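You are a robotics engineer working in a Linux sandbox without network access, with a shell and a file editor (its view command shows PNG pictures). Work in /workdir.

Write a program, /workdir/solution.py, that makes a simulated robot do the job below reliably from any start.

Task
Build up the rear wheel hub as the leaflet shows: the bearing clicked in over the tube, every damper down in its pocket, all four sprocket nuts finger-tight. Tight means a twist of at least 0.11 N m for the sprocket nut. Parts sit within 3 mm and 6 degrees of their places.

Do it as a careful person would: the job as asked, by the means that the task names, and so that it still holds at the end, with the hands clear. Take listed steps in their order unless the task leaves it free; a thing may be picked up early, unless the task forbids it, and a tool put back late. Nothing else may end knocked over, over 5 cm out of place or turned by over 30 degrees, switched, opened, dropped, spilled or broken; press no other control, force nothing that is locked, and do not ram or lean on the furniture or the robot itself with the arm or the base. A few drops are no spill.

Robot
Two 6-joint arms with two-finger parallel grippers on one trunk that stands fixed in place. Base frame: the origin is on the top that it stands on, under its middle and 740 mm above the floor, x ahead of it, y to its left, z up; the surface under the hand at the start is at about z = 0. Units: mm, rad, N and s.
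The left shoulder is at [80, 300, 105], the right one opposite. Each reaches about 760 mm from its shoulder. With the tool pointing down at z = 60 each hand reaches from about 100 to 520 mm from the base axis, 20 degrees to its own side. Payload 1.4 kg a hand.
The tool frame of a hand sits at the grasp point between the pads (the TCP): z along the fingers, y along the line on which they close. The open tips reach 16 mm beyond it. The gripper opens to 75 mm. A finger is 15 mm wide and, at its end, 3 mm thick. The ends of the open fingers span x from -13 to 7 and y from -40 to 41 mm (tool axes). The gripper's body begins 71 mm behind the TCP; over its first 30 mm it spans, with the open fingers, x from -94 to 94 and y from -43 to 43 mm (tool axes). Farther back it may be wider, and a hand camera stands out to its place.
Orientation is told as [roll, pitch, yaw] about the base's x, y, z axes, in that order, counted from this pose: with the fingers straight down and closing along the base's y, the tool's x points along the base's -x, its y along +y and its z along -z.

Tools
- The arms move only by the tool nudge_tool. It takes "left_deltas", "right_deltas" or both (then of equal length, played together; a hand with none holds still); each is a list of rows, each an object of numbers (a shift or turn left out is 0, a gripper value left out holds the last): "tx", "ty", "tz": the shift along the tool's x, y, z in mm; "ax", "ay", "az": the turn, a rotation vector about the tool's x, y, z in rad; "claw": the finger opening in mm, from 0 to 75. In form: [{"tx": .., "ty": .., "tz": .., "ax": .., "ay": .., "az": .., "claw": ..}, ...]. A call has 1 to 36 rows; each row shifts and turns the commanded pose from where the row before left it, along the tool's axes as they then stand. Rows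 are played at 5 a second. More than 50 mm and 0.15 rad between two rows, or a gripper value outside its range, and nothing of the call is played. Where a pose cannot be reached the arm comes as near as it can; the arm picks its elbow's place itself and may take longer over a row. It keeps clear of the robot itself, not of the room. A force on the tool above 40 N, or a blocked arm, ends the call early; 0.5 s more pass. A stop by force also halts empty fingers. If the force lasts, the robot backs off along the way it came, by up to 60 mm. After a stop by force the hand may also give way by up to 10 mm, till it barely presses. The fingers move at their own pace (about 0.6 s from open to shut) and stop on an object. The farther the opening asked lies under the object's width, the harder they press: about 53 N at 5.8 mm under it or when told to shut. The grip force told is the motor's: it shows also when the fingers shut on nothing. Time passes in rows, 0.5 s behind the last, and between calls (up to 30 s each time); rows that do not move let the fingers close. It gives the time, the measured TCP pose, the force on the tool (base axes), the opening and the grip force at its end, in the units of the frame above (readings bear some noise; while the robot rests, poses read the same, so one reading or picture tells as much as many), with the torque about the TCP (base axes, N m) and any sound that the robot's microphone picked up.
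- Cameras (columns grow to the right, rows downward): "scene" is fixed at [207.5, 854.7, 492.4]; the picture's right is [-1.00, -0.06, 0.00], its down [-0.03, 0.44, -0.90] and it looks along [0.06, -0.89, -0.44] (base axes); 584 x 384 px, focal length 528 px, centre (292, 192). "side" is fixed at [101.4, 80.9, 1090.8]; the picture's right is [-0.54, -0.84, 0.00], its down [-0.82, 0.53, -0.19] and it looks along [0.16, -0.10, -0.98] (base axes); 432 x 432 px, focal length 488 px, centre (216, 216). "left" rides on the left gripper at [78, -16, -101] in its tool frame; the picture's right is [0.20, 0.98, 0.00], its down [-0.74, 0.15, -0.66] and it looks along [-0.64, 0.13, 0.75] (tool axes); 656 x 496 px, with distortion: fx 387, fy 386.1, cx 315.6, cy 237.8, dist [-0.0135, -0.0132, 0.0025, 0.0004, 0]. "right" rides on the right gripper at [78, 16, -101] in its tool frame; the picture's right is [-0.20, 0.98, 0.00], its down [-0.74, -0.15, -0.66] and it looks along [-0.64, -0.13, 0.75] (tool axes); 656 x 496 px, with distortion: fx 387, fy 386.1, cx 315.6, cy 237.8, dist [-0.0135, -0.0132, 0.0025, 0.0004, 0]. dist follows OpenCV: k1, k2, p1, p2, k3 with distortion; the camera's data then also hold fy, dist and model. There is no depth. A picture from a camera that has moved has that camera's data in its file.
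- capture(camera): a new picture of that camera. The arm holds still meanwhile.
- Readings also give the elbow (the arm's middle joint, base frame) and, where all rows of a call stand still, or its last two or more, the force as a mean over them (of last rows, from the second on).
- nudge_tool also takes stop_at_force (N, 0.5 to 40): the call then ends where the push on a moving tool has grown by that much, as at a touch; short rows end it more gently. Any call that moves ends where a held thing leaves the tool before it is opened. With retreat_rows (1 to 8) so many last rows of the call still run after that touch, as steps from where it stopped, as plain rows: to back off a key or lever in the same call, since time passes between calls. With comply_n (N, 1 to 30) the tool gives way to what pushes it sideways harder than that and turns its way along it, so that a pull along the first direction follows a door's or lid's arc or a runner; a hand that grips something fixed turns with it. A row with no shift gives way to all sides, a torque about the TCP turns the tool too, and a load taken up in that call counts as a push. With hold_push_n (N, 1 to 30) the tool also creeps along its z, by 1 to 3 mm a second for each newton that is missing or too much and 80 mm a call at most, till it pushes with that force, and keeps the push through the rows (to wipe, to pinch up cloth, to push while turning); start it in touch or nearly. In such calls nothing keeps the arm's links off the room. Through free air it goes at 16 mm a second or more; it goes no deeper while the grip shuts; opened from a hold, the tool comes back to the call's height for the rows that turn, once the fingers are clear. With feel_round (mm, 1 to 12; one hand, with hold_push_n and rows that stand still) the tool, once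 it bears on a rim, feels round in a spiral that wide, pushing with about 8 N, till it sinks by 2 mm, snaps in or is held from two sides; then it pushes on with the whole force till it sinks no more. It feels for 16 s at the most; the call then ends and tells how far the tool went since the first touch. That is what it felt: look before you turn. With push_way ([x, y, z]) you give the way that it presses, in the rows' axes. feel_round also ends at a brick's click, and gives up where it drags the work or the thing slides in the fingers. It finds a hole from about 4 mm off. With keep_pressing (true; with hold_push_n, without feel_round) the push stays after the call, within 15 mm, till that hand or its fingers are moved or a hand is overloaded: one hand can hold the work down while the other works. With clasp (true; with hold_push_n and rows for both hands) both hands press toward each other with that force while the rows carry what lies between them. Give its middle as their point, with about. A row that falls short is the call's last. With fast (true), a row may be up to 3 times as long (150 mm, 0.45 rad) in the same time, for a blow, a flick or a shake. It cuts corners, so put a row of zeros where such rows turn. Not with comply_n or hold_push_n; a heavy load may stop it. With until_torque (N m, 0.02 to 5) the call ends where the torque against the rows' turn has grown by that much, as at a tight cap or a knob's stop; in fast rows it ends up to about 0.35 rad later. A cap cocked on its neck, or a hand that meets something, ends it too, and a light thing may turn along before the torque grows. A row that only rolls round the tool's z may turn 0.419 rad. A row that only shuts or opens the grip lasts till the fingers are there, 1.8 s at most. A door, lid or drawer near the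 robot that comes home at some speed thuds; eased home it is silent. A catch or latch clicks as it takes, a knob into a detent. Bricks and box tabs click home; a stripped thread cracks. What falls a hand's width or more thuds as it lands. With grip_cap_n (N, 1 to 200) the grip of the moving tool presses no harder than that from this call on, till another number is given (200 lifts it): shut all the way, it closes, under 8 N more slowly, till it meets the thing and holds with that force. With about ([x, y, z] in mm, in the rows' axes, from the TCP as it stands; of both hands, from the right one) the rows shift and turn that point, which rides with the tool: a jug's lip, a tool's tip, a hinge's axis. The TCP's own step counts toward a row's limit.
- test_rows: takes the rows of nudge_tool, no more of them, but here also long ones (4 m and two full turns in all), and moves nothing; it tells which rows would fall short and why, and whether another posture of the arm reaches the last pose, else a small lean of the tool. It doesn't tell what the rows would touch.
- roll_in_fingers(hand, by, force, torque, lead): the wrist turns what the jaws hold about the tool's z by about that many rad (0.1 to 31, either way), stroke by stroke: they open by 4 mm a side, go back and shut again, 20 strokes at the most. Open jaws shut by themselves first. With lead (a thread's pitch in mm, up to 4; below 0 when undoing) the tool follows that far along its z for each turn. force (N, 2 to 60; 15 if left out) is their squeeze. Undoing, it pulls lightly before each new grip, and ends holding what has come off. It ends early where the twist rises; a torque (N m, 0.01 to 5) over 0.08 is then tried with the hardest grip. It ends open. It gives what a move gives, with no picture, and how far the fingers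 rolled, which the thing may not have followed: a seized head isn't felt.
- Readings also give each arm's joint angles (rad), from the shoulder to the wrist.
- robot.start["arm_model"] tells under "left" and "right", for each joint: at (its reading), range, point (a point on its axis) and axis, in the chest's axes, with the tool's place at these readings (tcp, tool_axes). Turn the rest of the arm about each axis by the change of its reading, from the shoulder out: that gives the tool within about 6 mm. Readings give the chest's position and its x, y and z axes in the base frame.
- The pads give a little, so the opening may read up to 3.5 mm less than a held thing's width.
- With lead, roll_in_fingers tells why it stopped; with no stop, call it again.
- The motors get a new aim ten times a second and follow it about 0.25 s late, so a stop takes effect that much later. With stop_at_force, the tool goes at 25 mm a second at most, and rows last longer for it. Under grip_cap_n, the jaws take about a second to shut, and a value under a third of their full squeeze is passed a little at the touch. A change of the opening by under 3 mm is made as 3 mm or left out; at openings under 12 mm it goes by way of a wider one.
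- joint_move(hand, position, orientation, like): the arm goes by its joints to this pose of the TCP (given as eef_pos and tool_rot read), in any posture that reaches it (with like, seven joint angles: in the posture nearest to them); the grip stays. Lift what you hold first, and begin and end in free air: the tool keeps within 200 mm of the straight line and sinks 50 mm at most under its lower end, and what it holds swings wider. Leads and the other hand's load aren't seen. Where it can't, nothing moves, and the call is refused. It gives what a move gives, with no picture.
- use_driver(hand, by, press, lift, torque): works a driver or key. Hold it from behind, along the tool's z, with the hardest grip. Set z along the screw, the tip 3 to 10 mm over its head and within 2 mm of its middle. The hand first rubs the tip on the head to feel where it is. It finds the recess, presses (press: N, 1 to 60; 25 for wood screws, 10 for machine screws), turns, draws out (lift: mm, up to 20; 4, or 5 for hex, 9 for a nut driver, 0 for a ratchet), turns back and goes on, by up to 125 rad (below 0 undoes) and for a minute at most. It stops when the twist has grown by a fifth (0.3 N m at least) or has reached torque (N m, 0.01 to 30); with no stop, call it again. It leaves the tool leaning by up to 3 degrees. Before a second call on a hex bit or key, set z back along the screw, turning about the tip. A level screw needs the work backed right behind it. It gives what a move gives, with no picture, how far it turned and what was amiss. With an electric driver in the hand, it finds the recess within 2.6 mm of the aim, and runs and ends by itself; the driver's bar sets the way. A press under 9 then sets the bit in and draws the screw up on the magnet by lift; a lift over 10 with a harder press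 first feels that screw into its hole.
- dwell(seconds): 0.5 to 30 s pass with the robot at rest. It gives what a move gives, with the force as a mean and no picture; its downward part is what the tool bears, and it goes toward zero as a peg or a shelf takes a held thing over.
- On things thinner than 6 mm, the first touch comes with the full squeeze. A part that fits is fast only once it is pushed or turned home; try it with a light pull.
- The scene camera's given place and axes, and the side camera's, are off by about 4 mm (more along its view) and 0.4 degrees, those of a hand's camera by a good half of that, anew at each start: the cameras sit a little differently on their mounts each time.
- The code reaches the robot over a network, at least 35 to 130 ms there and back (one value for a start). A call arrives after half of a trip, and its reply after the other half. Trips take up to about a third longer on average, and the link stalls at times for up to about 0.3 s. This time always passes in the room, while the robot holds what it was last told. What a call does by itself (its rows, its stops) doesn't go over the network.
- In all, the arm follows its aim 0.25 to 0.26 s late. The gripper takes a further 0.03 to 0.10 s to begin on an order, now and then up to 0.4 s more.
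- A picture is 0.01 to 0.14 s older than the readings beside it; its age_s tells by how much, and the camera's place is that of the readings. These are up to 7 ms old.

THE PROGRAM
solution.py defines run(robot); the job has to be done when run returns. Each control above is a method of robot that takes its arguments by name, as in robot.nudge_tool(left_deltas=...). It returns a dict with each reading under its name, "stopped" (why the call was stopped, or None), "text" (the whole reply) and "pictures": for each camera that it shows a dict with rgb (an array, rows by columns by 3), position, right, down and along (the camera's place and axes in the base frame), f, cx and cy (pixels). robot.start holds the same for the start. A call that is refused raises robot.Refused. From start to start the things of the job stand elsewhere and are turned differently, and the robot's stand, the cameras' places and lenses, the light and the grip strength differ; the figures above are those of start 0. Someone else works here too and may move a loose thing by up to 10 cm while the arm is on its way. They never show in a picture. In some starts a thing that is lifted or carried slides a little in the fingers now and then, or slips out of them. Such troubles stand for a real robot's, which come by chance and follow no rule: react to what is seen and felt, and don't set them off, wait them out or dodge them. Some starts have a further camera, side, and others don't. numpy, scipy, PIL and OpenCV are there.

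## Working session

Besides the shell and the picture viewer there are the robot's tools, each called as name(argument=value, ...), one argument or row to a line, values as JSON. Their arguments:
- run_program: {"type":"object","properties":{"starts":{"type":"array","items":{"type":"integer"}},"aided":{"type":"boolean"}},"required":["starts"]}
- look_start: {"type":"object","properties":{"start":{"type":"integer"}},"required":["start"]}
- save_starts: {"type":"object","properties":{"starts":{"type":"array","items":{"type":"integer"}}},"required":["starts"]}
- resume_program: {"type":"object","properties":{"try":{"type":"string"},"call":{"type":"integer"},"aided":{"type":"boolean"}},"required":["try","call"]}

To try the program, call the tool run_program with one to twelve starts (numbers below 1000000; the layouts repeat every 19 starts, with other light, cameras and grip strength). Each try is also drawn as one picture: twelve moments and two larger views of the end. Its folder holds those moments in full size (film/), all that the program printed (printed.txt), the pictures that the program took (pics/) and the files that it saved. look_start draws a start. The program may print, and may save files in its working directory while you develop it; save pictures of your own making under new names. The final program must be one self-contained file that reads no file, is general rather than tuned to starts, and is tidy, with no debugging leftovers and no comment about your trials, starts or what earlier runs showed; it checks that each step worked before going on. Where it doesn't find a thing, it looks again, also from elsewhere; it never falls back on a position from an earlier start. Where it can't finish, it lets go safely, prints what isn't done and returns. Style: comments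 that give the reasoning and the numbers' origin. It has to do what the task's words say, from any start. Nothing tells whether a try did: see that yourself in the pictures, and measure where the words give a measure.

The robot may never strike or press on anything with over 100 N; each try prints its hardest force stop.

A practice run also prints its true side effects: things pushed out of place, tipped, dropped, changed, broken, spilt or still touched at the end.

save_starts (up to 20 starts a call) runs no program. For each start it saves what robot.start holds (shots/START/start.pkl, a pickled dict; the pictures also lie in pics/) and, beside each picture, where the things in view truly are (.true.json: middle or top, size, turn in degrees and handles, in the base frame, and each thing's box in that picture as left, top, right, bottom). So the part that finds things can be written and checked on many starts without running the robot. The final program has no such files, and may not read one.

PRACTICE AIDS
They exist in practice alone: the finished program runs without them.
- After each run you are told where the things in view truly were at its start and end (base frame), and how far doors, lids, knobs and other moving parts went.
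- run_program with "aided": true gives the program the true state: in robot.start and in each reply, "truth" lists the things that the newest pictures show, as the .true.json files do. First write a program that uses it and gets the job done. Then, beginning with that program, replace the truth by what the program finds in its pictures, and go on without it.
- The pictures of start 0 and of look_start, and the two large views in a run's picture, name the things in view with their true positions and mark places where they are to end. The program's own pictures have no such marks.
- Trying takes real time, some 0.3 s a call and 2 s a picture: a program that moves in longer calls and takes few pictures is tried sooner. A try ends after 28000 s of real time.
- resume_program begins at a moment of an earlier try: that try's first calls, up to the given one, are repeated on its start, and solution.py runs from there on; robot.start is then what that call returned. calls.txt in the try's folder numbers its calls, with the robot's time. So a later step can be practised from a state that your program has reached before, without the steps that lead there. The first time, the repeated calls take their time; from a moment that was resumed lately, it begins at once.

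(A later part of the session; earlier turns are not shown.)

```bash
cd /workdir; cat src/60_room.py src/65_plans.py
```

```text
# ---------------------------------------------------------------- keeping clear of things

FAR = 45.0  # gaps beyond this aren't told apart
TRAVEL_GAP = 18.0  # the arm cuts corners and sags by about a centimetre
TRAVEL_FLOOR = 42.0  # with that gap, above the tallest loose part, wherever someone may have put it


def lifted(q, angle):
    """The arm swung up about its shoulder. That works where the wrist's limit keeps a level hand from rising."""
    return np.maximum(q - angle * np.eye(6)[1], [-9, -1.0, -9, -9, -9, -9])


class Room:
    """All that is known to stand on the table."""

    def __init__(self):
        self.things = [Thing(STAND, np.eye(4))]
        self.board = self.mat = None
        self.assembly = []  # the hub and what is on it, from below
        self.base = None  # the topmost big thing of the assembly, which takes the next part
        self.chance = np.random.default_rng(0)

    def besides(self, *these):
        return [thing for thing in self.things if thing not in these]

    def screens(self, *these):
        """What may stand between a camera and these things."""
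        return self.besides(self.board, *these)

    def loose(self, *kinds):
        return [thing for thing in self.besides(*self.assembly) if thing.kind in kinds]

    def move_assembly(self, pose):
        change = rigid(pose @ inverse(self.base.pose))
        for thing in self.assembly:
            thing.pose = change @ thing.pose

    def gaps(self, points, without=(), floor=0.0):
        flat = points.reshape(-1, 3)
        gaps = np.minimum(flat[:, 2] - floor, 2 * FAR)
        for thing in self.besides(*without):
            corners = apply(thing.pose, thing.kind.points)
            near = np.flatnonzero(((flat > corners.min(0) - 2 * FAR) & (flat < corners.max(0) + 2 * FAR)).all(1))
            local = apply(inverse(thing.pose), flat[near])
            for solid in thing.kind.bulk:
                close = np.linalg.norm(local - solid.middle, axis=1) - solid.radius < gaps[near]
                gaps[near[close]] = np.minimum(gaps[near[close]], solid.distance(local[close]))
        return gaps.reshape(points.shape[:-1])

    def clearance(self, arm, q, opening, without=(), load=None, floor=0.0):
        """The least gap of the hand, the forearm and a load's points, for each set of joint angles."""
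        points = hand_points(arm.side, opening)
        # The form is known less well far from the tips: 4 mm less at 100 mm.
        radii = 0.04 * (TIP - points[:, 2])
        points, radii = np.vstack([points, [-WRIST_TO_TCP[0], 0, -120]]), np.r_[radii, 36]
        if load is not None:
            points, radii = np.vstack([points, load]), np.r_[radii, np.zeros(len(load))]
        _, elbow, pitch, wrist = np.moveaxis(arm.links(q), -2, 0)
        links = np.stack([elbow, (elbow + pitch) / 2, pitch, wrist], -2)
        gaps = self.gaps(np.concatenate([apply(arm.tool_at(q), points), links], -2), without, floor)
        return np.minimum(gaps - np.r_[radii, 55, 45, 50, 55], FAR).min(-1)

    def routes(self, arm, goal, opening):
        """Ways by the joints from the arm's present goal to another, the clear and short ones first."""
        load = apply(arm.hold, arm.held.kind.points) if arm.held else None
        start, tight = arm.goal, []
        ways = [[goal]] + [[lifted(start, up), lifted(goal, down), goal] for up, down in SWINGS]
        ways += [[lifted(start, 0.3), np.r_[start[0], HIGH, start[4:]], np.r_[goal[0], HIGH, goal[4:]], lifted(goal, 0.3), goal]]
        # Where those won't do, the joints take turns in a chance order, or make a detour.
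        mixes = start + (goal - start) * self.chance.random((40, 2, 6)).round() + self.chance.normal(0, 0.12, (40, 1, 6))
        ways += [[lifted(start, 0.1), *lifted(np.clip(mix, LOWER + 0.1, UPPER - 0.1), 0.3), lifted(goal, 0.1), goal] for mix in mixes]
        for corners in ways:
            path = np.vstack([start, arm.filled(corners, 14.0)])
            gaps = self.clearance(arm, path, opening, [arm.held], load, TRAVEL_FLOOR)
            along = np.r_[0, np.cumsum(np.linalg.norm(np.diff(place(forward(arm.side, path)), axis=0), axis=1))]
            # Both ends may be tight, but the way has to open out from them.
            needed = np.minimum(np.minimum(gaps[0] + 0.15 * along, gaps[-1] + 0.15 * (along[-1] - along)) - 2, TRAVEL_GAP)
            if (gaps >= needed).all():
                yield corners
            else:
                tight.append(((needed - gaps).max(), len(tight), corners))
        yield from (corners for lack, _, corners in sorted(tight) if lack < 10)


SWINGS = sorted(((up, down) for up in (0, 0.12, 0.25, 0.45) for down in (0, 0.12, 0.25, 0.45) if up + down), key=sum)
HIGH = [-0.45, 1.8, 1.35]  # shoulder, elbow and wrist with the tips some 220 mm up
# ---------------------------------------------------------------- how to hold a part, and where it goes

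class Grip:
    """A way to hold a part, in the part's frame.

    The fingers close on point, along the y axis turned by yaw, and their tips reach overlap beyond it.
    The tool leans by lean about that closing line. slack is how much wider than width they come down.
    endwise: the fingers close along the z axis instead, on the ends of a part that lies on its side.
    """

    def __init__(self, point, yaw, overlap, lean, width, slack=12.0, cost=0.0, endwise=0):
        self.lean, self.width, self.opening = lean * DEG, width, min(width + slack, OPEN)
        facing = turn(Z, yaw * DEG) @ turn(X, endwise * 90 * DEG)
        self.closing = facing[:3, 1]
        self.cost = cost + (lean / 16) ** 2
        # The pad's middle moves toward -x as the fin widens.
        self.pad = np.array([0.5 - 0.3 * overlap, 0, TIP - overlap])
        self.tool = shift(*point) @ facing @ TOOL_DOWN @ turn(Y, self.lean) @ shift(*-self.pad)

    def as_held(self, hold):
        """The grip as it has turned out."""
        grip = copy.copy(self)
        grip.tool = inverse(hold)
        return grip


def leans(most, step=8):
    return range(-most, most + 1, step)


def damper_grips(height, overlap, leans):
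    """Across one block from its inner face to its rim, or along it from the slot to its end."""
    across = [Grip((37.9, 12.8 * side, height), 103 * side + half, overlap, lean, 31.7)
              for side in (1, -1) for half in (0, 180) for lean in leans]
    along = [Grip((41.5, 21.5 * side, height), half, overlap, lean, 31.0, 7.0, 1.5)
             for side in (1, -1) for half in (0, 180) for lean in leans]
    return across + along


# Grips that leave a part's lower end free to enter its seat.
FINE_GRIPS = {
    TUBE: [Grip((0, 0, 38), 0, 5, lean, 19.0) for lean in leans(24)],
    BEARING: [Grip((0, 0, 10), 0, 2.5, lean, 36.6) for lean in leans(16)],
    DAMPER: damper_grips(15, 4, leans(24)),
    CARRIER: [Grip((0, 0, 30), 0, 4, lean, 50.0) for lean in leans(16, 4)],
    # Through two neighbouring lightening holes, whose nearest edges are 44.6 mm apart; less deep where it lies flat.
    SPROCKET: [Grip((24.05, 24.05, 3), 45 + half, overlap, lean, 48.0, 15.0, cost)
               for overlap, cost in ((2.5, 0), (1.3, 6)) for half in (0, 180) for lean in leans(8, 4)],
    # Leaning back brings the wrist over the nut, so that it can turn farther at a long reach.
    NUT: [Grip((0, 0, 8.5), 0, 4, lean, 12.8) for lean in range(-20, 1, 4)],
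    COLLAR: [Grip((0, 0, 20), 0, 4, lean, 21.7) for lean in leans(24)],
}
# Grips from any side, to shift a part or to stand it up.
ANY_LEAN = range(-180, 180, 6)
ROUGH_GRIPS = {
    TUBE: [Grip((0, 0, 28), 0, 3.5, lean, 19.0) for lean in ANY_LEAN],
    BEARING: [Grip((0, 0, 6), 0, 2.5, lean, 36.6) for lean in ANY_LEAN],
    DAMPER: damper_grips(11, 4, range(-180, 180, 15)),
    # Close by the board's edge, a nut is taken by its very top and with less slack.
    NUT: [Grip((0, 0, height), yaw, 2, lean, width, slack, cost) for yaw, width in ((0, 12.8), (30, 14.7))
          for height, slack, cost in ((7.5, 12, 0), (11, 6, 10)) for lean in ANY_LEAN],
    COLLAR: [Grip((0, 0, 14), 0, 3.5, lean, 21.7) for lean in ANY_LEAN],
}
# These only fetch a lying part out of a corner; they can't stand it up.
END_GRIPS = {kind: [Grip(kind.middle, 0, overlap, lean, kind.height, 7, 0, way) for way in (1, -1) for lean in leans(30, 6)]
             for kind, overlap in ((NUT, -0.5), (COLLAR, 1.0), (TUBE, 1.0), (BEARING, 0.0))}
# From how many degrees of tilt a part that is let go rights itself: about half the angle at which it would tip.
RIGHTS_ITSELF = {TUBE: 10, COLLAR: 20, BEARING: 40, DAMPER: 30, NUT: 40}
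HOVER = 42.0  # how far back along the tool a part is looked at before it is taken
OVER_MOUTH = 8.0  # how far above its seat's mouth a part has to go straight


def all_round(count):
    return turn(Z, np.arange(count) * 2 * np.pi / count)


def symmetries(kind):
    turns = all_round(kind.folds or 24)
    return np.vstack([turns, turns @ shift(z=kind.height) @ ON_HEAD]) if kind in (TUBE, BEARING, COLLAR) else turns


def fingertips_on(point, opening, halves=(0,)):
    return [Grip(point, half, 0, lean, opening, 0) for half in halves for lean in leans(12, 4)]


class Seat:
    """Where a kind of part goes, in the frame of the base that takes it.

    mouths:  its poses as it is about to enter; any free one will do. depth: how far it then goes down.
    stages:  how far the fingers are told to bring it, and how far it must then be seen to be in; step by step.
    twist:   by how many degrees it may be turned to find its way.
    presses: ways to set the fingertips on its top.
    """

    def __init__(self, mouths, depth, stages, twist=0, presses=()):
        self.mouths, self.depth, self.stages, self.twist, self.presses = mouths, depth, stages, twist * DEG, presses
        self.entry, self.enough = stages[-1]


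SEATS = {
    TUBE: Seat(shift(z=SEAT_FLOOR) @ all_round(24), 44.3, [(9, 6), (20, 14)], 18, fingertips_on((0, 0, 44), 12)),
    BEARING: Seat(shift(z=BOSS_TOP) @ all_round(24), 9.7, [(8, 3)], 18, fingertips_on((0, 0, 12), 24)),
    DAMPER: Seat(shift(z=HUB_HEIGHT) @ all_round(4), 22, [(8.5, 6)], 2, fingertips_on((39, 0, 20), 26, (0, 180))),
    CARRIER: Seat(shift(z=POCKET_FLOOR + 20) @ all_round(4), 14, [(6, 2.6), (15, 11)], 3, fingertips_on((0, 0, CARRIER_BOSS), 38)),
    SPROCKET: Seat(shift(z=STUD_TOP) @ all_round(4), STUD_TOP - CARRIER_DISC, [(6, 2.6), (17, 13)], 1.5, fingertips_on((0, 0, 6), 60)),
    NUT: Seat(shift(*STUDS.T) @ shift(z=STUD_TOP), STUD_TOP - SPROCKET_TOP, [(8.5, 2.4)]),
    COLLAR: Seat(shift(z=CARRIER_BOSS + 0.2) @ all_round(24), 12.2, [(8, 5), (12.5, 8.5)], 18, fingertips_on((0, 0, 24), 13)),
}
TURN_STEPS = np.arange(120) * 3 * DEG


def able_turns(arm, grip, pose, heights, room):
    """For each of TURN_STEPS, whether the arm can hold a nut turned clockwise by it from a pose."""
    tools = shift(z=np.array(heights)[:, None]) @ pose @ turn(Z, -TURN_STEPS) @ grip.tool
    return joint_room(arm.joints_for(tools)).min(0) > room


class Plan:
    """An arm takes a part with a grip, and brings it to end: a mouth in the base's frame, or a pose on the table."""

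    def __init__(self, cost, part, arm, grip, symmetry, end, seats):
        self.cost, self.part, self.arm, self.grip, self.symmetry, self.end, self.seats = cost, part, arm, grip, symmetry, end, seats
        self.seat, self.origin = SEATS[part.kind], part.pose @ symmetry

    def ending(self, cost, end, seats):
        plan = copy.copy(self)
        plan.cost, plan.end, plan.seats = cost, end, seats
        return plan


def cheapest(plans):
    return min((plan for plan in plans if np.isfinite(plan.cost)), key=lambda plan: plan.cost, default=None)


class Planner:
    def __init__(self, room, arms):
        self.room, self.arms = room, arms
        self.failures = Counter()  # by arm and grip, so that another is tried

    def ease(self, arm, stages, opening, part):
        """A cost for passing through tool poses (stages, options): infinite if out of reach or too near a thing."""
        costs = np.full(stages.shape[1], np.inf)
        # Steeper than 70 degrees the gripper's body would meet the table anyway.
        able = np.flatnonzero(stages[0, :, 2, 2] < -0.34)
        if len(able):
            q = arm.joints_for(stages[:, able])
            room = joint_room(q).min(0)
            able, q, room = able[room > 0.04], q[:, room > 0.04], room[room > 0.04]
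        if len(able):
            gaps = self.room.clearance(arm, q, opening, [part])
            cost = 0.1 / room + 2 / np.maximum(gaps[0], 0.1) + 8 / np.maximum(gaps[-1], 0.1) + 0.05 * q[0, :, 5] ** 2
            costs[able] = np.where(gaps.min(0) > 0.8, cost, np.inf)
        return costs

    def taking(self, arm, grip, poses, part):
        tools = poses @ grip.tool
        costs = self.ease(arm, tools @ shift(z=[[0], [-12], [-HOVER]]), grip.opening, part)
        # Fingers that close on a slope shove the part before they hold it.
        return costs + 3 * tools[:, 2, 1] ** 2 + 2 * tools[:, 2, 0] ** 2 + 1.5 * self.failures[arm, grip]

    def seating(self, arm, grip, part):
        """The easiest free mouth for a part that is held so: (cost, its pose in the base's frame)."""
        seat, base, strokes = SEATS[part.kind], self.room.base.pose, 0.0
        filled = [thing.middle[:2] for thing in self.room.assembly if thing.kind is part.kind]
        mouths = np.array([mouth for mouth in seat.mouths if all(
            np.linalg.norm(apply(base @ mouth, part.kind.middle)[:2] - other) > 20 for other in filled)])
        if part.kind is NUT:
            # A nut starts where the longest clockwise stroke does.
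            able = np.array([able_turns(arm, grip, base @ mouth, (-seat.depth, OVER_MOUTH), 0.05) for mouth in mouths])
            steps = np.arange(len(TURN_STEPS))
            runs = np.cumprod(able[:, (steps[:, None] + steps) % len(steps)], axis=2).sum(2)
            mouths = mouths @ turn(Z, -TURN_STEPS[runs.argmax(1)] - 9 * DEG)
            spans = runs.max(1) * TURN_STEPS[1]
            strokes = np.where(spans > 90 * DEG, 16 / np.maximum(spans, 1) - 4, np.inf)
        deepest = seat.depth if part.kind is NUT else seat.enough
        tools = shift(z=[[-deepest], [OVER_MOUTH]]) @ base @ mouths @ grip.tool
        costs = self.ease(arm, tools, grip.width + 5, part) + grip.cost + strokes
        return costs.min(), mouths[costs.argmin()]

    def direct(self, part):
        """The best plan that brings a part to its seat in one go, or None."""
        plans, turns = [], symmetries(part.kind)
        for arm in self.arms:
            for grip in FINE_GRIPS[part.kind]:
                cost, mouth = self.seating(arm, grip, part)
                if np.isfinite(cost):
                    costs = self.taking(arm, grip, part.pose @ turns, part) + cost
                    plans.append(Plan(costs.min(), part, arm, grip, turns[costs.argmin()], mouth, True))
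        return cheapest(plans)

    def relayed(self, part):
        """The best plan that puts a part down elsewhere, more upright or within reach of the other arm, or None."""
        turns = symmetries(part.kind)
        for grips in (FINE_GRIPS[part.kind] + ROUGH_GRIPS.get(part.kind, []), END_GRIPS.get(part.kind, [])):
            takes = []
            for arm in self.arms:
                own = []
                for grip in grips:
                    costs = self.taking(arm, grip, part.pose @ turns, part)
                    own.append(Plan(costs.min() + 0.15 * grip.cost, part, arm, grip, turns[costs.argmin()], None, False))
                takes += [plan for plan in sorted(own, key=lambda plan: plan.cost)[:4] if np.isfinite(plan.cost)]
            plan = self.putting(part, takes)
            if plan:
                return plan
        return None

    def free_spots(self, part):
        """Level places between the arms with room for a hand around the part, the roomiest first."""
        spots, board = np.array([[x, y, 0.0] for x in range(150, 461, 20) for y in range(-260, 341, 20)]), self.room.board
        radius = np.linalg.norm(part.kind.points[:, :2] - part.kind.middle[:2], axis=1).max()
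        outside = beyond_board(board, spots)
        spots[:, 2] = np.where(outside < 0, BOARD_TOP, 0)
        free = np.minimum(self.room.gaps(spots + [0, 0, 8], [part, board], -100), np.abs(outside) + 18) - radius
        merit = np.minimum(free, 45) - 0.08 * np.max([np.linalg.norm(spots - arm_base(side), axis=1) for side in (1, -1)], 0)
        chosen = []
        for spot in spots[[k for k in np.argsort(-merit) if free[k] > (26 if part.kind in RESTS else 8)]]:
            if all(np.linalg.norm(spot - other) > 50 for other in chosen):
                chosen.append(spot)
        return chosen[:8]

    def putting(self, part, takes):
        """The best of these ways to take a part, with the place to put it down from which it gets on best."""
        kind, yaws, options = part.kind, all_round(24), []
        seatings = [(self.seating(arm, grip, part)[0], arm, grip) for arm in self.arms for grip in FINE_GRIPS[kind]]
        seatings = [one for one in sorted(seatings, key=lambda one: one[0])[:8] if np.isfinite(one[0])]
        # A part that can't be brought upright at once is laid on its side, and stood up in a second go.
        tilts = [*range(0, RIGHTS_ITSELF.get(kind, 0) + 1, 10), *([90, 100] if kind in RESTS else [])]
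        for spot in self.free_spots(part) if takes else []:
            upright = np.array([set_on(kind, yaw, *spot) for yaw in yaws])
            onward = np.min([self.taking(arm, grip, upright, part) + cost for cost, arm, grip in seatings] + [np.full(24, 30.0)], 0)
            if kind.folds != 1:
                onward[:] = np.sort(onward)[4]
            for take in takes:
                ways = [(tilt, turn(take.grip.closing, -np.sign(take.grip.lean) * tilt * DEG)) for tilt in tilts]
                if take.grip.closing[2] ** 2 > 0.5:
                    ways = [(100, turn(rotvec(take.origin)))]
                for tilt, attitude in ways:
                    ends = yaws @ set_on(kind, attitude, 0, 0, 0)
                    ends[:, :3, 3] += spot
                    costs = self.ease(take.arm, shift(z=[[0.5], [25]]) @ ends @ take.grip.tool, take.grip.opening, part) + onward
                    if np.isfinite(costs.min()):
                        options.append((costs + take.cost + tilt / 5, ends, take))
                        break
        if not options:
            return None
        costs, ends, take = min(options, key=lambda option: option[0].min())
        extra = self.raising(part, ends) if tilt_of(ends[0]) > 60 * DEG else 0
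        return take.ending(costs.min(), ends[(costs + extra).argmin()], False)

    def raising(self, part, poses):
        """For each of these poses on its side, the cost of taking a part so aslant that it can be stood up."""
        turned = (poses[:, None] @ symmetries(part.kind)).reshape(-1, 4, 4)
        grips = [grip for grip in ROUGH_GRIPS[part.kind] if 50 * DEG < abs(grip.lean) < 62 * DEG]
        costs = np.array([self.taking(arm, grip, turned, part) for arm in self.arms for grip in grips])
        return np.minimum(costs.min(0).reshape(len(poses), -1).min(1), 30)

    def pressing(self, plan):
        """The easiest way to set the fingertips on a part that is home. Its end is that pose of the part."""
        part, plans = plan.part, []
        homes = shift(z=-plan.seat.depth) @ plan.end @ all_round(part.kind.folds or 24)
        for arm in self.arms:
            for grip in plan.seat.presses:
                costs = self.ease(arm, shift(z=[[4], [22]]) @ self.room.base.pose @ homes @ grip.tool, grip.opening, part)
                # A leaning fingertip touches with a corner, off the part's middle.
                cost = costs.min() + 8 * grip.cost + (arm is not plan.arm) + self.failures[arm, grip]
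                plans.append(Plan(cost, part, arm, grip, np.eye(4), homes[costs.argmin()], True))
        return cheapest(plans)
```

```bash
cd /workdir; cat src/70_hands.py
```

```text
# ---------------------------------------------------------------- going about and looking

# Joint angles of the right arm from which its camera covers its half of the table; mirrored for the left.
SURVEY = np.array([[-0.1, -0.2, 1.76, 1.4, -0.42, 1.86], [0.12, -0.46, 1.98, 1.41, -0.45, 1.93],
                   [0.06, -0.33, 1.89, 1.41, 0.46, -1.03], [0.64, 0.39, 1.14, 1.12, 0.47, -1.77],
                   [0.71, 0.24, 1.29, 1.32, 0.45, -1.88], [0.0, -0.74, 1.97, 1.41, 0.17, -1.19],
                   [-0.35, -0.55, 2.02, 1.41, 0.46, -1.76]])
PARK = np.array([-0.35, -0.55, 1.9, 1.4, 0, 0])
LOOKOUT_RANGE = [-0.9, -0.8, 0.6, 0.8, -0.6, -1.95], [1.3, 0.9, 2.3, 1.47, 0.6, 1.95]
CELLS = np.array([[x, y, BOARD_TOP] for x in range(130, 551, 35) for y in range(-520, 521, 40)])  # the table within reach
FLEX = 0.3  # the joints give 2.2 N/mm and the links 7 N/mm: for each mm of lag that is read, the links bend by this


class Stuck(Exception):
    """The job can't be finished."""


def own(arm, q):
    return q * [-arm.side, 1, 1, 1, -arm.side, -arm.side]


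def in_axes(pose, spread):
    """The covariance in world axes of six deviations about and along a pose's own axes."""
    axes = np.kron(np.eye(2), pose[:3, :3])
    return axes @ np.diag(np.square(spread)) @ axes.T


def closeness(eyes, points):
    """From 0 to 1. A nut is plain to see from within 260 mm and 40 degrees of straight above."""
    distance = np.linalg.norm(points - eyes, axis=-1)
    return np.minimum(1, 260 / distance) ** 3 * np.minimum(1, (eyes - points)[..., 2] / distance / 0.75) ** 2


def sharpness(view, points):
    """How well a view shows each point and 20 mm around it, from 0 to 1."""
    return view.shows(points[:, None] + ring_points(20, 0, 6)).mean(1) ** 2 * closeness(place(view.pose), points)


class Eyes:
    """Knows what is where, and keeps that up to date."""

    def __init__(self, robot):
        self.room, self.arms = Room(), [Arm(robot, "right"), Arm(robot, "left")]
        self.samples = {}  # a view of each arm with its fingers open
        self.lost = []  # things that weren't where they were expected
        self.ghosts = []  # parts that seemed to be there from afar, and weren't from near

    # ---- going about

    def travel(self, arm, goal, opening=None):
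        for other in self.arms:
            if other is not arm:
                self.park(other)
        self.go(arm, goal, opening)

    def go(self, arm, goal, opening=None):
        for corners in self.room.routes(arm, goal, max(arm.opening, opening or 0)):
            path = np.vstack([arm.goal, arm.filled(corners), goal])
            arm.trim = np.zeros(6)
            if arm.can_play(path):
                arm.play(path, None if opening is None else {max(0, len(path) - 4): opening})
                return
        raise Trouble("the %s hand has no clear way" % arm.name)

    def park(self, arm):
        if np.abs(arm.goal - own(arm, PARK)).max() > 0.05:
            self.go(arm, own(arm, PARK))

    # ---- finding things

    def survey(self, wanted):
        """Calibrates both arms, and finds everything. Until then the hands stay over 150 mm up."""
        room, views = self.room, []
        for arm in self.arms:
            arm.play(arm.filled([own(arm, PARK)]), {0: OPEN})
        for swing in (0.0, 0.12, -0.12):
            for arm in self.arms:
                for q in own(arm, SURVEY + [swing, 0, 0, 0, 0, 0]):
                    arm.play(arm.filled([q]))
                    views.append(arm.look())
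                arm.play(arm.filled([own(arm, PARK)]))
                arm.fingers, self.samples[arm] = find_fingers(arm, [view.picture for view in views[-len(SURVEY):]]), views[-1]
            landmarks = calibrate(Calibration(self.arms), views)
            if len(landmarks) == 4:
                break
        else:
            raise Stuck("the board, the hub, the carrier and the sprocket aren't all to be seen")
        room.board, room.base, room.mat = landmarks[BOARD], landmarks[HUB], landmarks[HUB].pose
        room.assembly.append(room.base)
        room.things += landmarks.values()
        leaflet = find_leaflet([view.behind(room.screens()) for view in views], room.board)
        bars = Thing(BARS, shift(*place(landmarks[SPROCKET].pose)[:2], BOARD_TOP) @ turn(Z, yaw_of(room.board.pose)))
        room.things += [bars, leaflet] if leaflet else [bars]
        wanted = [kind for kind in wanted if kind in RESTS]
        room.things += find_parts(views, views, room.board, room.mat, room.screens(), wanted)
        note([(thing.kind.name, thing.middle.round(), int(tilt_of(thing.pose) / DEG)) for thing in room.things])
        self.seek(list((Counter(wanted) - Counter(thing.kind for thing in room.things)).elements()), views=views)

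    def look_out(self, points, need, screens):
        """Takes a free hand to where its camera shows the most of the points that need a look."""
        options = []
        for arm in (arm for arm in self.arms if not arm.held):
            q = own(arm, self.room.chance.uniform(*LOOKOUT_RANGE, (5000, 6)))
            tools = arm.tool_at(q)
            # 105 mm clears what else lies about the table.
            q = q[(tools[:, 2, 3] > 105) & (tools[:, 2, 3] < 240) & (tools[:, 2, 2] < -0.65) & (tools[:, 0, 3] > 120)]
            cameras = arm.camera_at(q)
            x, y, z = np.moveaxis(apply(inverse(cameras), points), -1, 0)
            merit = ((np.abs(x) < 0.65 * z) & (np.abs(y + 0.2 * z) < 0.3 * z)) * closeness(place(cameras)[:, None], points) @ need
            q = q[np.argsort(-merit)[:60]]
            for joints in q[self.room.clearance(arm, q, OPEN) > 25][:20]:
                options.append((sharpness(self.samples[arm].taken_from(joints).behind(screens), points) @ need, arm, joints))
        for _, arm, joints in sorted(options, key=lambda option: -option[0])[:6]:
            try:
                self.travel(arm, joints, OPEN)
                return arm.look()
            except Trouble:
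                if arm.reply["stopped"]:
                    raise
        raise Trouble("there is no place to look from")

    def look_at(self, point):
        """A view of a point on the assembly, from where a hand is if that will do."""
        for arm in self.arms:
            view = self.samples[arm].taken_from(arm.joints).behind([])
            if arm.opening > 70 and view.framed(view.pixels(point[None]))[0] and np.linalg.norm(place(view.pose) - point) < 250:
                return arm.look()
        return self.look_out(point[None], np.ones(1), self.room.screens(*self.room.assembly))

    def seek(self, wanted, near=None, views=()):
        """Looks from ever new places until a thing of each wanted kind is found, first around a point."""
        room, wanted, views = self.room, list(wanted), list(views)
        need = np.ones(len(CELLS)) if near is None else 0.02 + np.exp(-(np.linalg.norm((CELLS - near)[:, :2], axis=1) / 110) ** 2)
        base_lost = room.base.kind in wanted
        for view in views if wanted else []:
            need *= 1 - 0.8 * sharpness(view.behind(room.screens()), CELLS)
        for _ in range(22):
            if not wanted:
                break
            known = room.screens(*(room.assembly if base_lost else []))
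            view = self.look_out(CELLS, need, known).behind(known)
            views.append(view)
            need *= 1 - 0.85 * sharpness(view, CELLS)
            levels = [room.base.level] if base_lost else [BOARD_TOP, FEET[SPROCKET], 0.0]
            found = [big_thing_in(view, kind, levels) for kind in wanted if kind not in RESTS]
            # One miss from near may be the near view's fault; two at one place aren't.
            ghosts = [ghost for ghost in self.ghosts if sum(np.linalg.norm(ghost.middle - other.middle) < 12 for other in self.ghosts) > 1]
            small = [kind for kind in wanted if kind in RESTS]
            found += find_parts([view], views[-6:], room.board, room.mat, known + ghosts, small, True) if small else []
            note("  seek", [kind.name for kind in wanted], view.arm.name, place(view.pose).round(), [(one.kind.name, one.middle.round(), int(tilt_of(one.pose) / DEG)) for one in found if one])
            note("view", view, *[one for one in found if one])
            for thing in filter(None, found):
                wanted.remove(thing.kind)
                if thing.kind is room.base.kind:
                    room.move_assembly(aligned(thing.kind, thing.pose, room.base.pose))
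                else:
                    room.things.append(thing)

    def lose(self, thing, why):
        """Marks a thing to be sought, and gives the step up for now."""
        self.lost.append(thing)
        if thing is not self.room.base:
            self.room.things.remove(thing)
        raise Trouble("the %s %s" % (thing.kind.name, why))

    # ---- seeing from near

    def see_part(self, part, view):
        """Brings a loose part's pose up to date."""
        kind, shape, board = part.kind, part.kind.shape, self.room.board
        view.behind(self.room.screens(part))
        if kind in RESTS:
            def starts(axis, angles):
                return [slid(shape, about(part.middle, turn(axis, angle * DEG)) @ part.pose, view, 14, 1.5)[1] for angle in angles]

            inside, outward = over_board(board, part.middle)
            poses = starts(Z, (0, -20, 20) if kind is NUT else (0,))
            rests = [there for pose in poses for there in on_levels(kind, pose, view, board)] if part.flat else []
            sightings = [Sighting(kind, pose, True, [view]) for pose in rests]
            if not rests or kind in (BEARING, DAMPER) and abs(inside) < 30:
                sightings += [Sighting(kind, pose, False, [view]) for pose in poses + starts(np.cross(Z, outward), (-12, 12, 22))]
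            seen = max(sightings, key=lambda one: one.score * (1.15 if one.flat else 1))
            note("  see", kind.name, round(seen.score), round(seen.contrast, 2), seen.sure, seen.flat, difference(seen.pose, part.pose) * [57, 57, 57, 1, 1, 1], "z", seen.pose[2, 3])
            note("view", view, seen)
            if not seen.sure:
                self.ghosts.append(part)
                self.lose(part, "isn't where it was")
            part.pose, part.flat = seen.pose, seen.flat
            # The picture tells a part's distance badly; one that leans off the board still has its foot on the table.
            lowest, ray = apply(part.pose, kind.points)[:, 2].min(), part.middle - place(view.pose)
            if not part.flat and abs(lowest) < 4:
                part.pose = shift(*-0.7 * lowest * ray / ray[2]) @ part.pose
        else:
            expected, give = (levelled(part.pose, part.level), 0.003) if part.flat else (part.pose, 0.05)
            fit = Fit(shape, slid(shape, part.pose, view, 14, 1.5)[1], [view], [give, give, 0.05, 5, 5, 1.5], (4, 3, 2, 2), expected)
            note("  see", kind.name, fit.share, fit.count, difference(fit.pose, part.pose) * [57, 57, 57, 1, 1, 1])
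            note("view", view, Thing(kind, fit.pose))
            if fit.share < 0.55:
                self.lose(part, "isn't where it was")
            part.pose = fit.pose

    def see_held(self, plan, view, doubt=0.6):
        """Brings the pose of the part in the fingers up to date. It may have tipped about the pads, or slid.

        doubt: 1 just after the grasp, and less later, or the picture's bias in distance would add up.
        """
        arm, part, shape = plan.arm, plan.part, plan.part.kind.shape
        view.behind(self.room.assembly)

        def fitted(tips, reach, spread):
            poses = [view.tool @ about(plan.grip.pad, turn(Y, tip * DEG)) @ arm.hold for tip in tips]
            starts = [slid(shape, pose, view, reach, reach / 16 + 0.5, level=False)[1] for pose in poses]
            return likeliest(shape, starts, view, in_axes(view.tool, spread), poses)

        fit = fitted([0], 8, [0.02, 0.05, 0.05, 2 * doubt, 0.55, 0.7 * doubt])
        if fit.contrast < 0.62 or fit.share < 0.5:
            wide = fitted([0, -5, 5, -10, 10, -17, 17, -26, 26], 24, [0.05, 0.08, 0.1, 3, 1, 2.5])
            note("  wide", round(fit.share, 2), round(fit.score), round(fit.contrast, 2), "->", round(wide.share, 2), round(wide.score), round(wide.contrast, 2))
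            fit = wide if wide.score > 1.2 * fit.score + 10 else fit
        note("  held", part.kind.name, round(fit.share, 2), round(fit.score), round(fit.contrast, 2), difference(inverse(view.tool) @ fit.pose, arm.hold) * [57, 57, 57, 1, 1, 1], arm.opening)
        note("view", view, Thing(part.kind, fit.pose))
        if fit.contrast < 0.42:
            raise Trouble("the %s doesn't show in the fingers" % part.kind.name)
        part.pose, arm.hold = fit.pose, rigid(inverse(view.tool) @ fit.pose)

    def fit_base(self, view, flex=0.0):
        """Where the base shows. flex: how far the arm is bent up by a touch, which its readings don't tell."""
        room, base = self.room, self.room.base
        view.behind(room.screens(*room.assembly[:room.assembly.index(base) + 1]))
        expected = shift(z=-flex) @ levelled(base.pose, base.level)
        give = 0.003 + 0.008 * abs(flex)
        for reach in (8, 24):
            start = slid(base.kind.shape, shift(z=-flex) @ base.pose, view, reach, reach / 16 + 0.5)[1]
            fit = Fit(base.kind.shape, start, [view], [give, give, 0.03, 3, 3, 0.7 + abs(flex)], (4, 3, 2, 2), expected)
            note("  base", base.kind.name, round(fit.share, 2), round(fit.count), difference(fit.pose, levelled(base.pose, base.level)) * [57, 57, 57, 1, 1, 1])
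            if fit.share > 0.5 and fit.count > 12:
                note("view", view, Thing(base.kind, fit.pose))
                return fit.pose
        note("view", view, Thing(base.kind, fit.pose))
        self.lose(base, "isn't where it was")

    def see_base(self, view):
        self.room.move_assembly(self.fit_base(view))

    def see_seated(self, plan):
        """Finds a part in its seat: how far above home it stands, and its tilt. Both are None if it doesn't show."""
        part, seat, shape = plan.part, plan.seat, plan.part.kind.shape
        view = self.look_at(apply(self.room.base.pose @ plan.end, part.kind.middle * [1, 1, 0]))
        self.see_base(view)
        view.behind(self.room.screens(part))
        home = self.room.base.pose @ shift(z=-seat.depth) @ plan.end
        fit = likeliest(shape, list(shift(z=np.arange(0, seat.depth + 1, 2.5)) @ home), view, [0.02, 0.02, 0.03, 0.6, 0.6, 2])
        if fit.contrast < 0.6 or fit.share < 0.55:
            middle = apply(home, part.kind.middle)
            cocked = [slid(shape, shift(z=high) @ about(middle, turn(axis, tilt * DEG)) @ home, view, 8, 1.5)[1]
                      for high in (0.3 * seat.depth, 0.7 * seat.depth) for tilt in (8, 18) for axis in ring_points(1, 0, 8)]
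            free = likeliest(shape, cocked, view, [0.1, 0.1, 0.05, 2, 2, 3])
            note("  cocked?", round(fit.share, 2), round(fit.score), round(fit.contrast, 2), "->", round(free.share, 2), round(free.score), round(free.contrast, 2))
            fit = free if free.score > 1.3 * fit.score + 15 else fit
        high, tilt = (apply(fit.pose, part.kind.middle) - apply(home, part.kind.middle))[2], tilt_of(inverse(home) @ fit.pose)
        note("  seated", part.kind.name, round(fit.share, 2), round(fit.score), round(fit.contrast, 2), "high", float(high), "tilt", float(tilt / DEG), difference(fit.pose, home)[3:5])
        note("view", view, Thing(part.kind, fit.pose))
        if fit.contrast < 0.5:
            return None, None
        part.pose = fit.pose
        return high, tilt

    def nut_depth(self, plan, guess):
        """How far a nut has gone down its stud, or None. On the stud's axis the picture tells it to 0.2 mm."""
        view = plan.arm.look()
        self.see_base(view)
        mouth = self.room.base.pose @ plan.end
        poses = [mouth @ shift(z=-guess - more) @ turn(Z, yaw * DEG) for more in (-2, -0.7, 0.7, 2) for yaw in (0, 20, 40)]
        fit = likeliest(NUT.shape, poses, view.behind([]), [0.01, 0.01, 0.2, 0.2, 0.2, 1.5])
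        depth = place(mouth)[2] - place(fit.pose)[2]
        note("  nut depth", float(depth), "guess", float(guess), round(fit.share, 2), round(fit.contrast, 2), plan.arm.opening, plan.arm.twist)
        note("view", view, Thing(NUT, fit.pose))
        return depth if fit.share > 0.5 else None
```

```bash
cd /workdir; head -230 src/80_job.py
```

```text
# ---------------------------------------------------------------- the job

ORDER = [TUBE, BEARING] + 4 * [DAMPER] + [CARRIER, SPROCKET] + 4 * [NUT] + [COLLAR]  # as the leaflet numbers them
PITCH = 1.25  # of the M8 studs
NUT_CLEAR, NUT_LIGHT = 21.0, 10.5  # openings: 3 mm off its corners, and some 20 N on its flats


class Job(Eyes):
    def __init__(self, robot):
        super().__init__(robot)
        self.planner, self.to_do, self.plan = Planner(self.room, self.arms), list(ORDER), None

    def build(self):
        self.survey(ORDER)
        note("save", self, "survey")
        self.go_on()

    def go_on(self):
        while self.to_do:
            self.mount(self.to_do[0])
            self.to_do.pop(0)
            note("save", self, "left%d" % len(self.to_do))

    def mount(self, kind):
        """Gets one part from the table into its place. After a trouble it goes on from wherever the part then is."""
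        self.plan, troubled, failures = None, False, 0
        self.planner.failures.clear()
        for _ in range(16):
            try:
                if troubled:
                    self.recover()
                troubled = False
                if not (self.plan and (self.plan.arm.held or self.plan.part in self.room.assembly)):
                    self.plan, failures = self.choose(kind), 0
                    self.take(self.plan)
                if self.plan.arm.held:
                    self.plan = self.onward(self.plan, failures > 2)
                    if not self.plan.seats:
                        self.put_down(self.plan)
                        continue
                    (self.start_nut if kind is NUT else self.insert)(self.plan)
                (self.screw if kind is NUT else self.secure)(self.plan)
                return
            except Trouble as trouble:
                note("TROUBLE", trouble)
                troubled, failures = True, failures + 1
                if self.plan:
                    self.planner.failures[self.plan.arm, self.plan.grip] += 1
        raise Stuck("the %s won't get into its place" % kind.name)

    def recover(self):
        """Gets the hands clear, finds out whether they still hold anything, and seeks what was lost."""
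        for arm in self.arms:
            if np.abs(arm.goal - own(arm, PARK)).max() < 0.05 and not arm.held:
                continue
            if arm.held in self.room.assembly:
                # A nut that has been turned on its stud would take the carrier along.
                self.let_go(arm, NUT_CLEAR)
            elif arm.held:
                arm.set_claw(0)
                if arm.opening < 0.55 * self.plan.grip.width:
                    arm.held.pose = arm.tool @ arm.hold
                    self.lost.append(arm.held)
                    self.room.things.remove(arm.held)
                    arm.held = None
            elif arm.reply[arm.name + "_gripper_force"] > 5:
                arm.set_claw(arm.opening + 10)
            arm.back_off(shift(z=25) @ arm.wanted if arm.held else arm.wanted @ shift(z=-25))
        while self.lost:
            self.seek([self.lost[-1].kind], self.lost[-1].middle)
            self.lost.pop()

    def give_up(self):
        """Puts down what a hand holds."""
        try:
            self.lost.clear()
            self.recover()
            if self.plan and self.plan.arm.held:
                self.put_down(self.onward(self.plan, True))
        except Trouble as trouble:
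            print("could not put the part down:", trouble)

    def finish(self):
        for arm in self.arms:
            try:
                self.park(arm)
            except Trouble as trouble:
                print("could not park:", trouble)

    # ---- choosing

    def choose(self, kind):
        room = self.room
        if not room.loose(kind):
            self.seek([kind])
        if not room.loose(kind):
            # It may have been taken for a part of another kind.
            room.things, self.ghosts = room.besides(*room.loose(*RESTS)), []
            self.seek([one for one in self.to_do if one in RESTS or one is kind])
        if not room.loose(kind):
            raise Stuck("no %s is to be found" % kind.name)
        plan = cheapest(filter(None, (self.planner.direct(part) for part in room.loose(kind))))
        # Beyond this cost a plan is at a joint's limit or within 2 mm of something.
        if not plan or plan.cost > 11:
            plan = cheapest(filter(None, [plan] + [self.planner.relayed(part) for part in room.loose(kind)]))
        if not plan:
            self.lose(room.loose(kind)[0], "can't be reached as it seems to lie")
        note("PLAN", kind.name, plan.part.middle.round(), int(tilt_of(plan.part.pose) / DEG), plan.arm.name, "lean", round(plan.grip.lean / DEG), "cost", float(plan.cost), plan.seats, apply(plan.end, kind.middle).round())
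        return plan

    def onward(self, plan, anew):
        """The plan for the part as the fingers really hold it. anew: it is to be put down and taken again."""
        arm, part, grip = plan.arm, plan.part, plan.grip
        held = plan.ending(0.0, plan.origin, False)  # back where it came from, unless there is a better place
        held.grip = grip.as_held(arm.hold)
        cost, mouth = self.planner.seating(arm, held.grip, part) if plan.seats and not anew else (np.inf, None)
        if np.isfinite(cost):
            plan = held.ending(cost, mouth, True)
        else:
            self.planner.failures[arm, grip] += plan.seats
            plan = self.planner.putting(part, [held]) or held
        plan.grip = grip
        note("  onward", plan.seats, float(cost), apply(plan.end, part.kind.middle).round(), int(tilt_of(plan.end) / DEG))
        return plan

    # ---- taking and putting down

    def take(self, plan):
        arm, grip, part = plan.arm, plan.grip, plan.part
        part.pose = part.pose @ plan.symmetry
        for _ in range(3):
            tool = part.pose @ grip.tool
            hover = arm.joints_for(tool @ shift(z=-HOVER))
            self.travel(arm, hover, OPEN if self.room.clearance(arm, hover, OPEN) > 5 else grip.opening)
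            self.see_part(part, arm.look())
            if not np.isfinite(self.planner.taking(arm, grip, part.pose[None], part)[0]):
                raise Trouble("the %s lies otherwise than it seemed" % part.kind.name)
            change = difference(part.pose @ grip.tool, tool)
            if np.linalg.norm(change[:3]) < 15 * DEG and np.linalg.norm(change[3:]) < 10:
                break
        tool = part.pose @ grip.tool
        path = arm.line(tool @ shift(z=-HOVER / 2))
        arm.play(np.vstack([path, path[-1], path[-1]]), {0: grip.opening})
        arm.settle()
        arm.glide(tool, 5.0)
        arm.settle()
        hold, plan.origin = inverse(arm.tool) @ part.pose, part.pose
        arm.set_claw(0)
        note("  took", part.kind.name, arm.opening, difference(arm.tool, tool) * [57, 57, 57, 1, 1, 1])
        # The pads give by up to 3.5 mm; a nut held by its corners is 2 mm wider.
        if not -5 < arm.opening - grip.width < 3:
            raise Trouble("the fingers didn't close on the %s as they should" % part.kind.name)
        # Closing centres the part between the fingers.
        arm.held, arm.hold = part, shift(y=place(inverse(grip.tool))[1] - place(hold)[1]) @ hold
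        for each in self.arms:
            each.heard_click = False
        arm.back_off(shift(z=10) @ tool @ shift(z=12 - HOVER))
        self.see_held(plan, arm.look(), 1.0)

    def let_go(self, arm, opening):
        arm.held.pose, arm.held = arm.tool @ arm.hold, None
        arm.set_claw(opening)

    def put_down(self, plan):
        arm, part = plan.arm, plan.part
        tool = plan.end @ inverse(arm.hold)
        self.travel(arm, arm.joints_for(shift(z=25) @ tool))
        arm.glide(shift(z=9) @ tool, 8.0)
        arm.take_up_lag()
        # Heights are known to about 2 mm here, and the arm is soft.
        arm.glide(shift(z=-2.5) @ tool, 4.0)
        self.let_go(arm, plan.grip.opening)
        level = apply(plan.end, part.kind.points)[:, 2].min()
        attitude = turn(Z, yaw_of(plan.end)) if tilt_of(plan.end) < 50 * DEG else turn(rotvec(plan.end))
        part.pose = set_on(part.kind, attitude, *apply(plan.end, part.kind.middle)[:2], level)
        part.flat, part.level = True, part.pose[2, 3]
        arm.back_off(tool @ shift(z=-HOVER))

    # ---- getting a part into its seat

    def tool_over(self, plan, height):
        """The tool's pose that holds the part so high over its mouth."""
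        return self.room.base.pose @ shift(z=height) @ plan.end @ inverse(plan.arm.hold)

    def approach(self, plan):
        """Brings the held part to 3 mm over its mouth, by pictures that show both."""
        arm = plan.arm
        self.travel(arm, lifted(arm.joints_for(self.tool_over(plan, OVER_MOUTH)), 0.05))
        for heights in ([OVER_MOUTH, 3.0], None):
            view = arm.look()
            self.see_held(plan, view)
            self.see_base(view)
            arm.take_up_lag()
            if heights:
                arm.play(np.vstack([arm.line(self.tool_over(plan, heights[0])), arm.joints_for(self.tool_over(plan, heights[1]))]))
        note("  trim", arm.trim[3:])

    def peck(self, arm, last, aim, depth):
        """Lifts the part off the last aim, if any, and lowers it to depth below a new one."""
        rise = [] if last is None else [arm.line(shift(z=7) @ last, 5.0), arm.joints_for(shift(z=7) @ aim)]
        arm.play(np.vstack(rise + [arm.joints_for(shift(z=np.r_[3, 3, np.linspace(0.5, -depth, 4)]) @ aim)]))

    def offset(self, plan, view):
        """The step from the mouth to the held part's foot, while that may be touching."""
        foot = shift(*plan.part.kind.middle[:2])
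        base = self.fit_base(view, FLEX * plan.arm.lag)
        return difference(view.tool @ plan.arm.hold @ foot, base @ plan.end @ foot)

    def standing(self, plan, least):
        """That step, from a new picture. least: how deep a part must seem to be to count as having entered."""
        arm, kind, view = plan.arm, plan.part.kind, plan.arm.look()
        self.see_held(plan, view)
        step = self.offset(plan, view)
        if arm.lag > 2 and kind in (TUBE, BEARING, COLLAR, NUT) and -step[5] < min(least, 8):
            # The picture tells a small part's distance to 2 mm only. But one that is held up stands on the mouth or its chamfer.
            ray = place(plan.part.pose) - place(view.pose)
            fix = ray / ray[2] * (np.clip(step[5], 0 if kind is NUT else -0.7, 0) - step[5])
            arm.hold, step[3:] = inverse(view.tool) @ shift(*fix) @ view.tool @ arm.hold, step[3:] + fix
            note("   by ray", fix)
        note("   stands", step * [57, 57, 57, 1, 1, 1], "lag", float(arm.lag), arm.reply[arm.name + "_contact_force"])
        if tilt_of(inverse(self.room.base.pose @ plan.end) @ arm.wanted @ arm.hold) > 4.5 * DEG:
            raise Trouble("the %s has tipped in the fingers" % kind.name)
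        return step

    def turn_held(self, arm, angles, sink=0.0):
        """Turns the held part about its upright middle line, as far as the joints allow."""
        axis = apply(arm.wanted @ arm.hold, arm.held.kind.middle)
        path = arm.joints_for(shift(z=-sink) @ about(axis, turn(Z, angles)) @ arm.wanted)
        able = joint_room(path) > 0.02
        arm.play(path[able] if able.any() else arm.goal[None])
```

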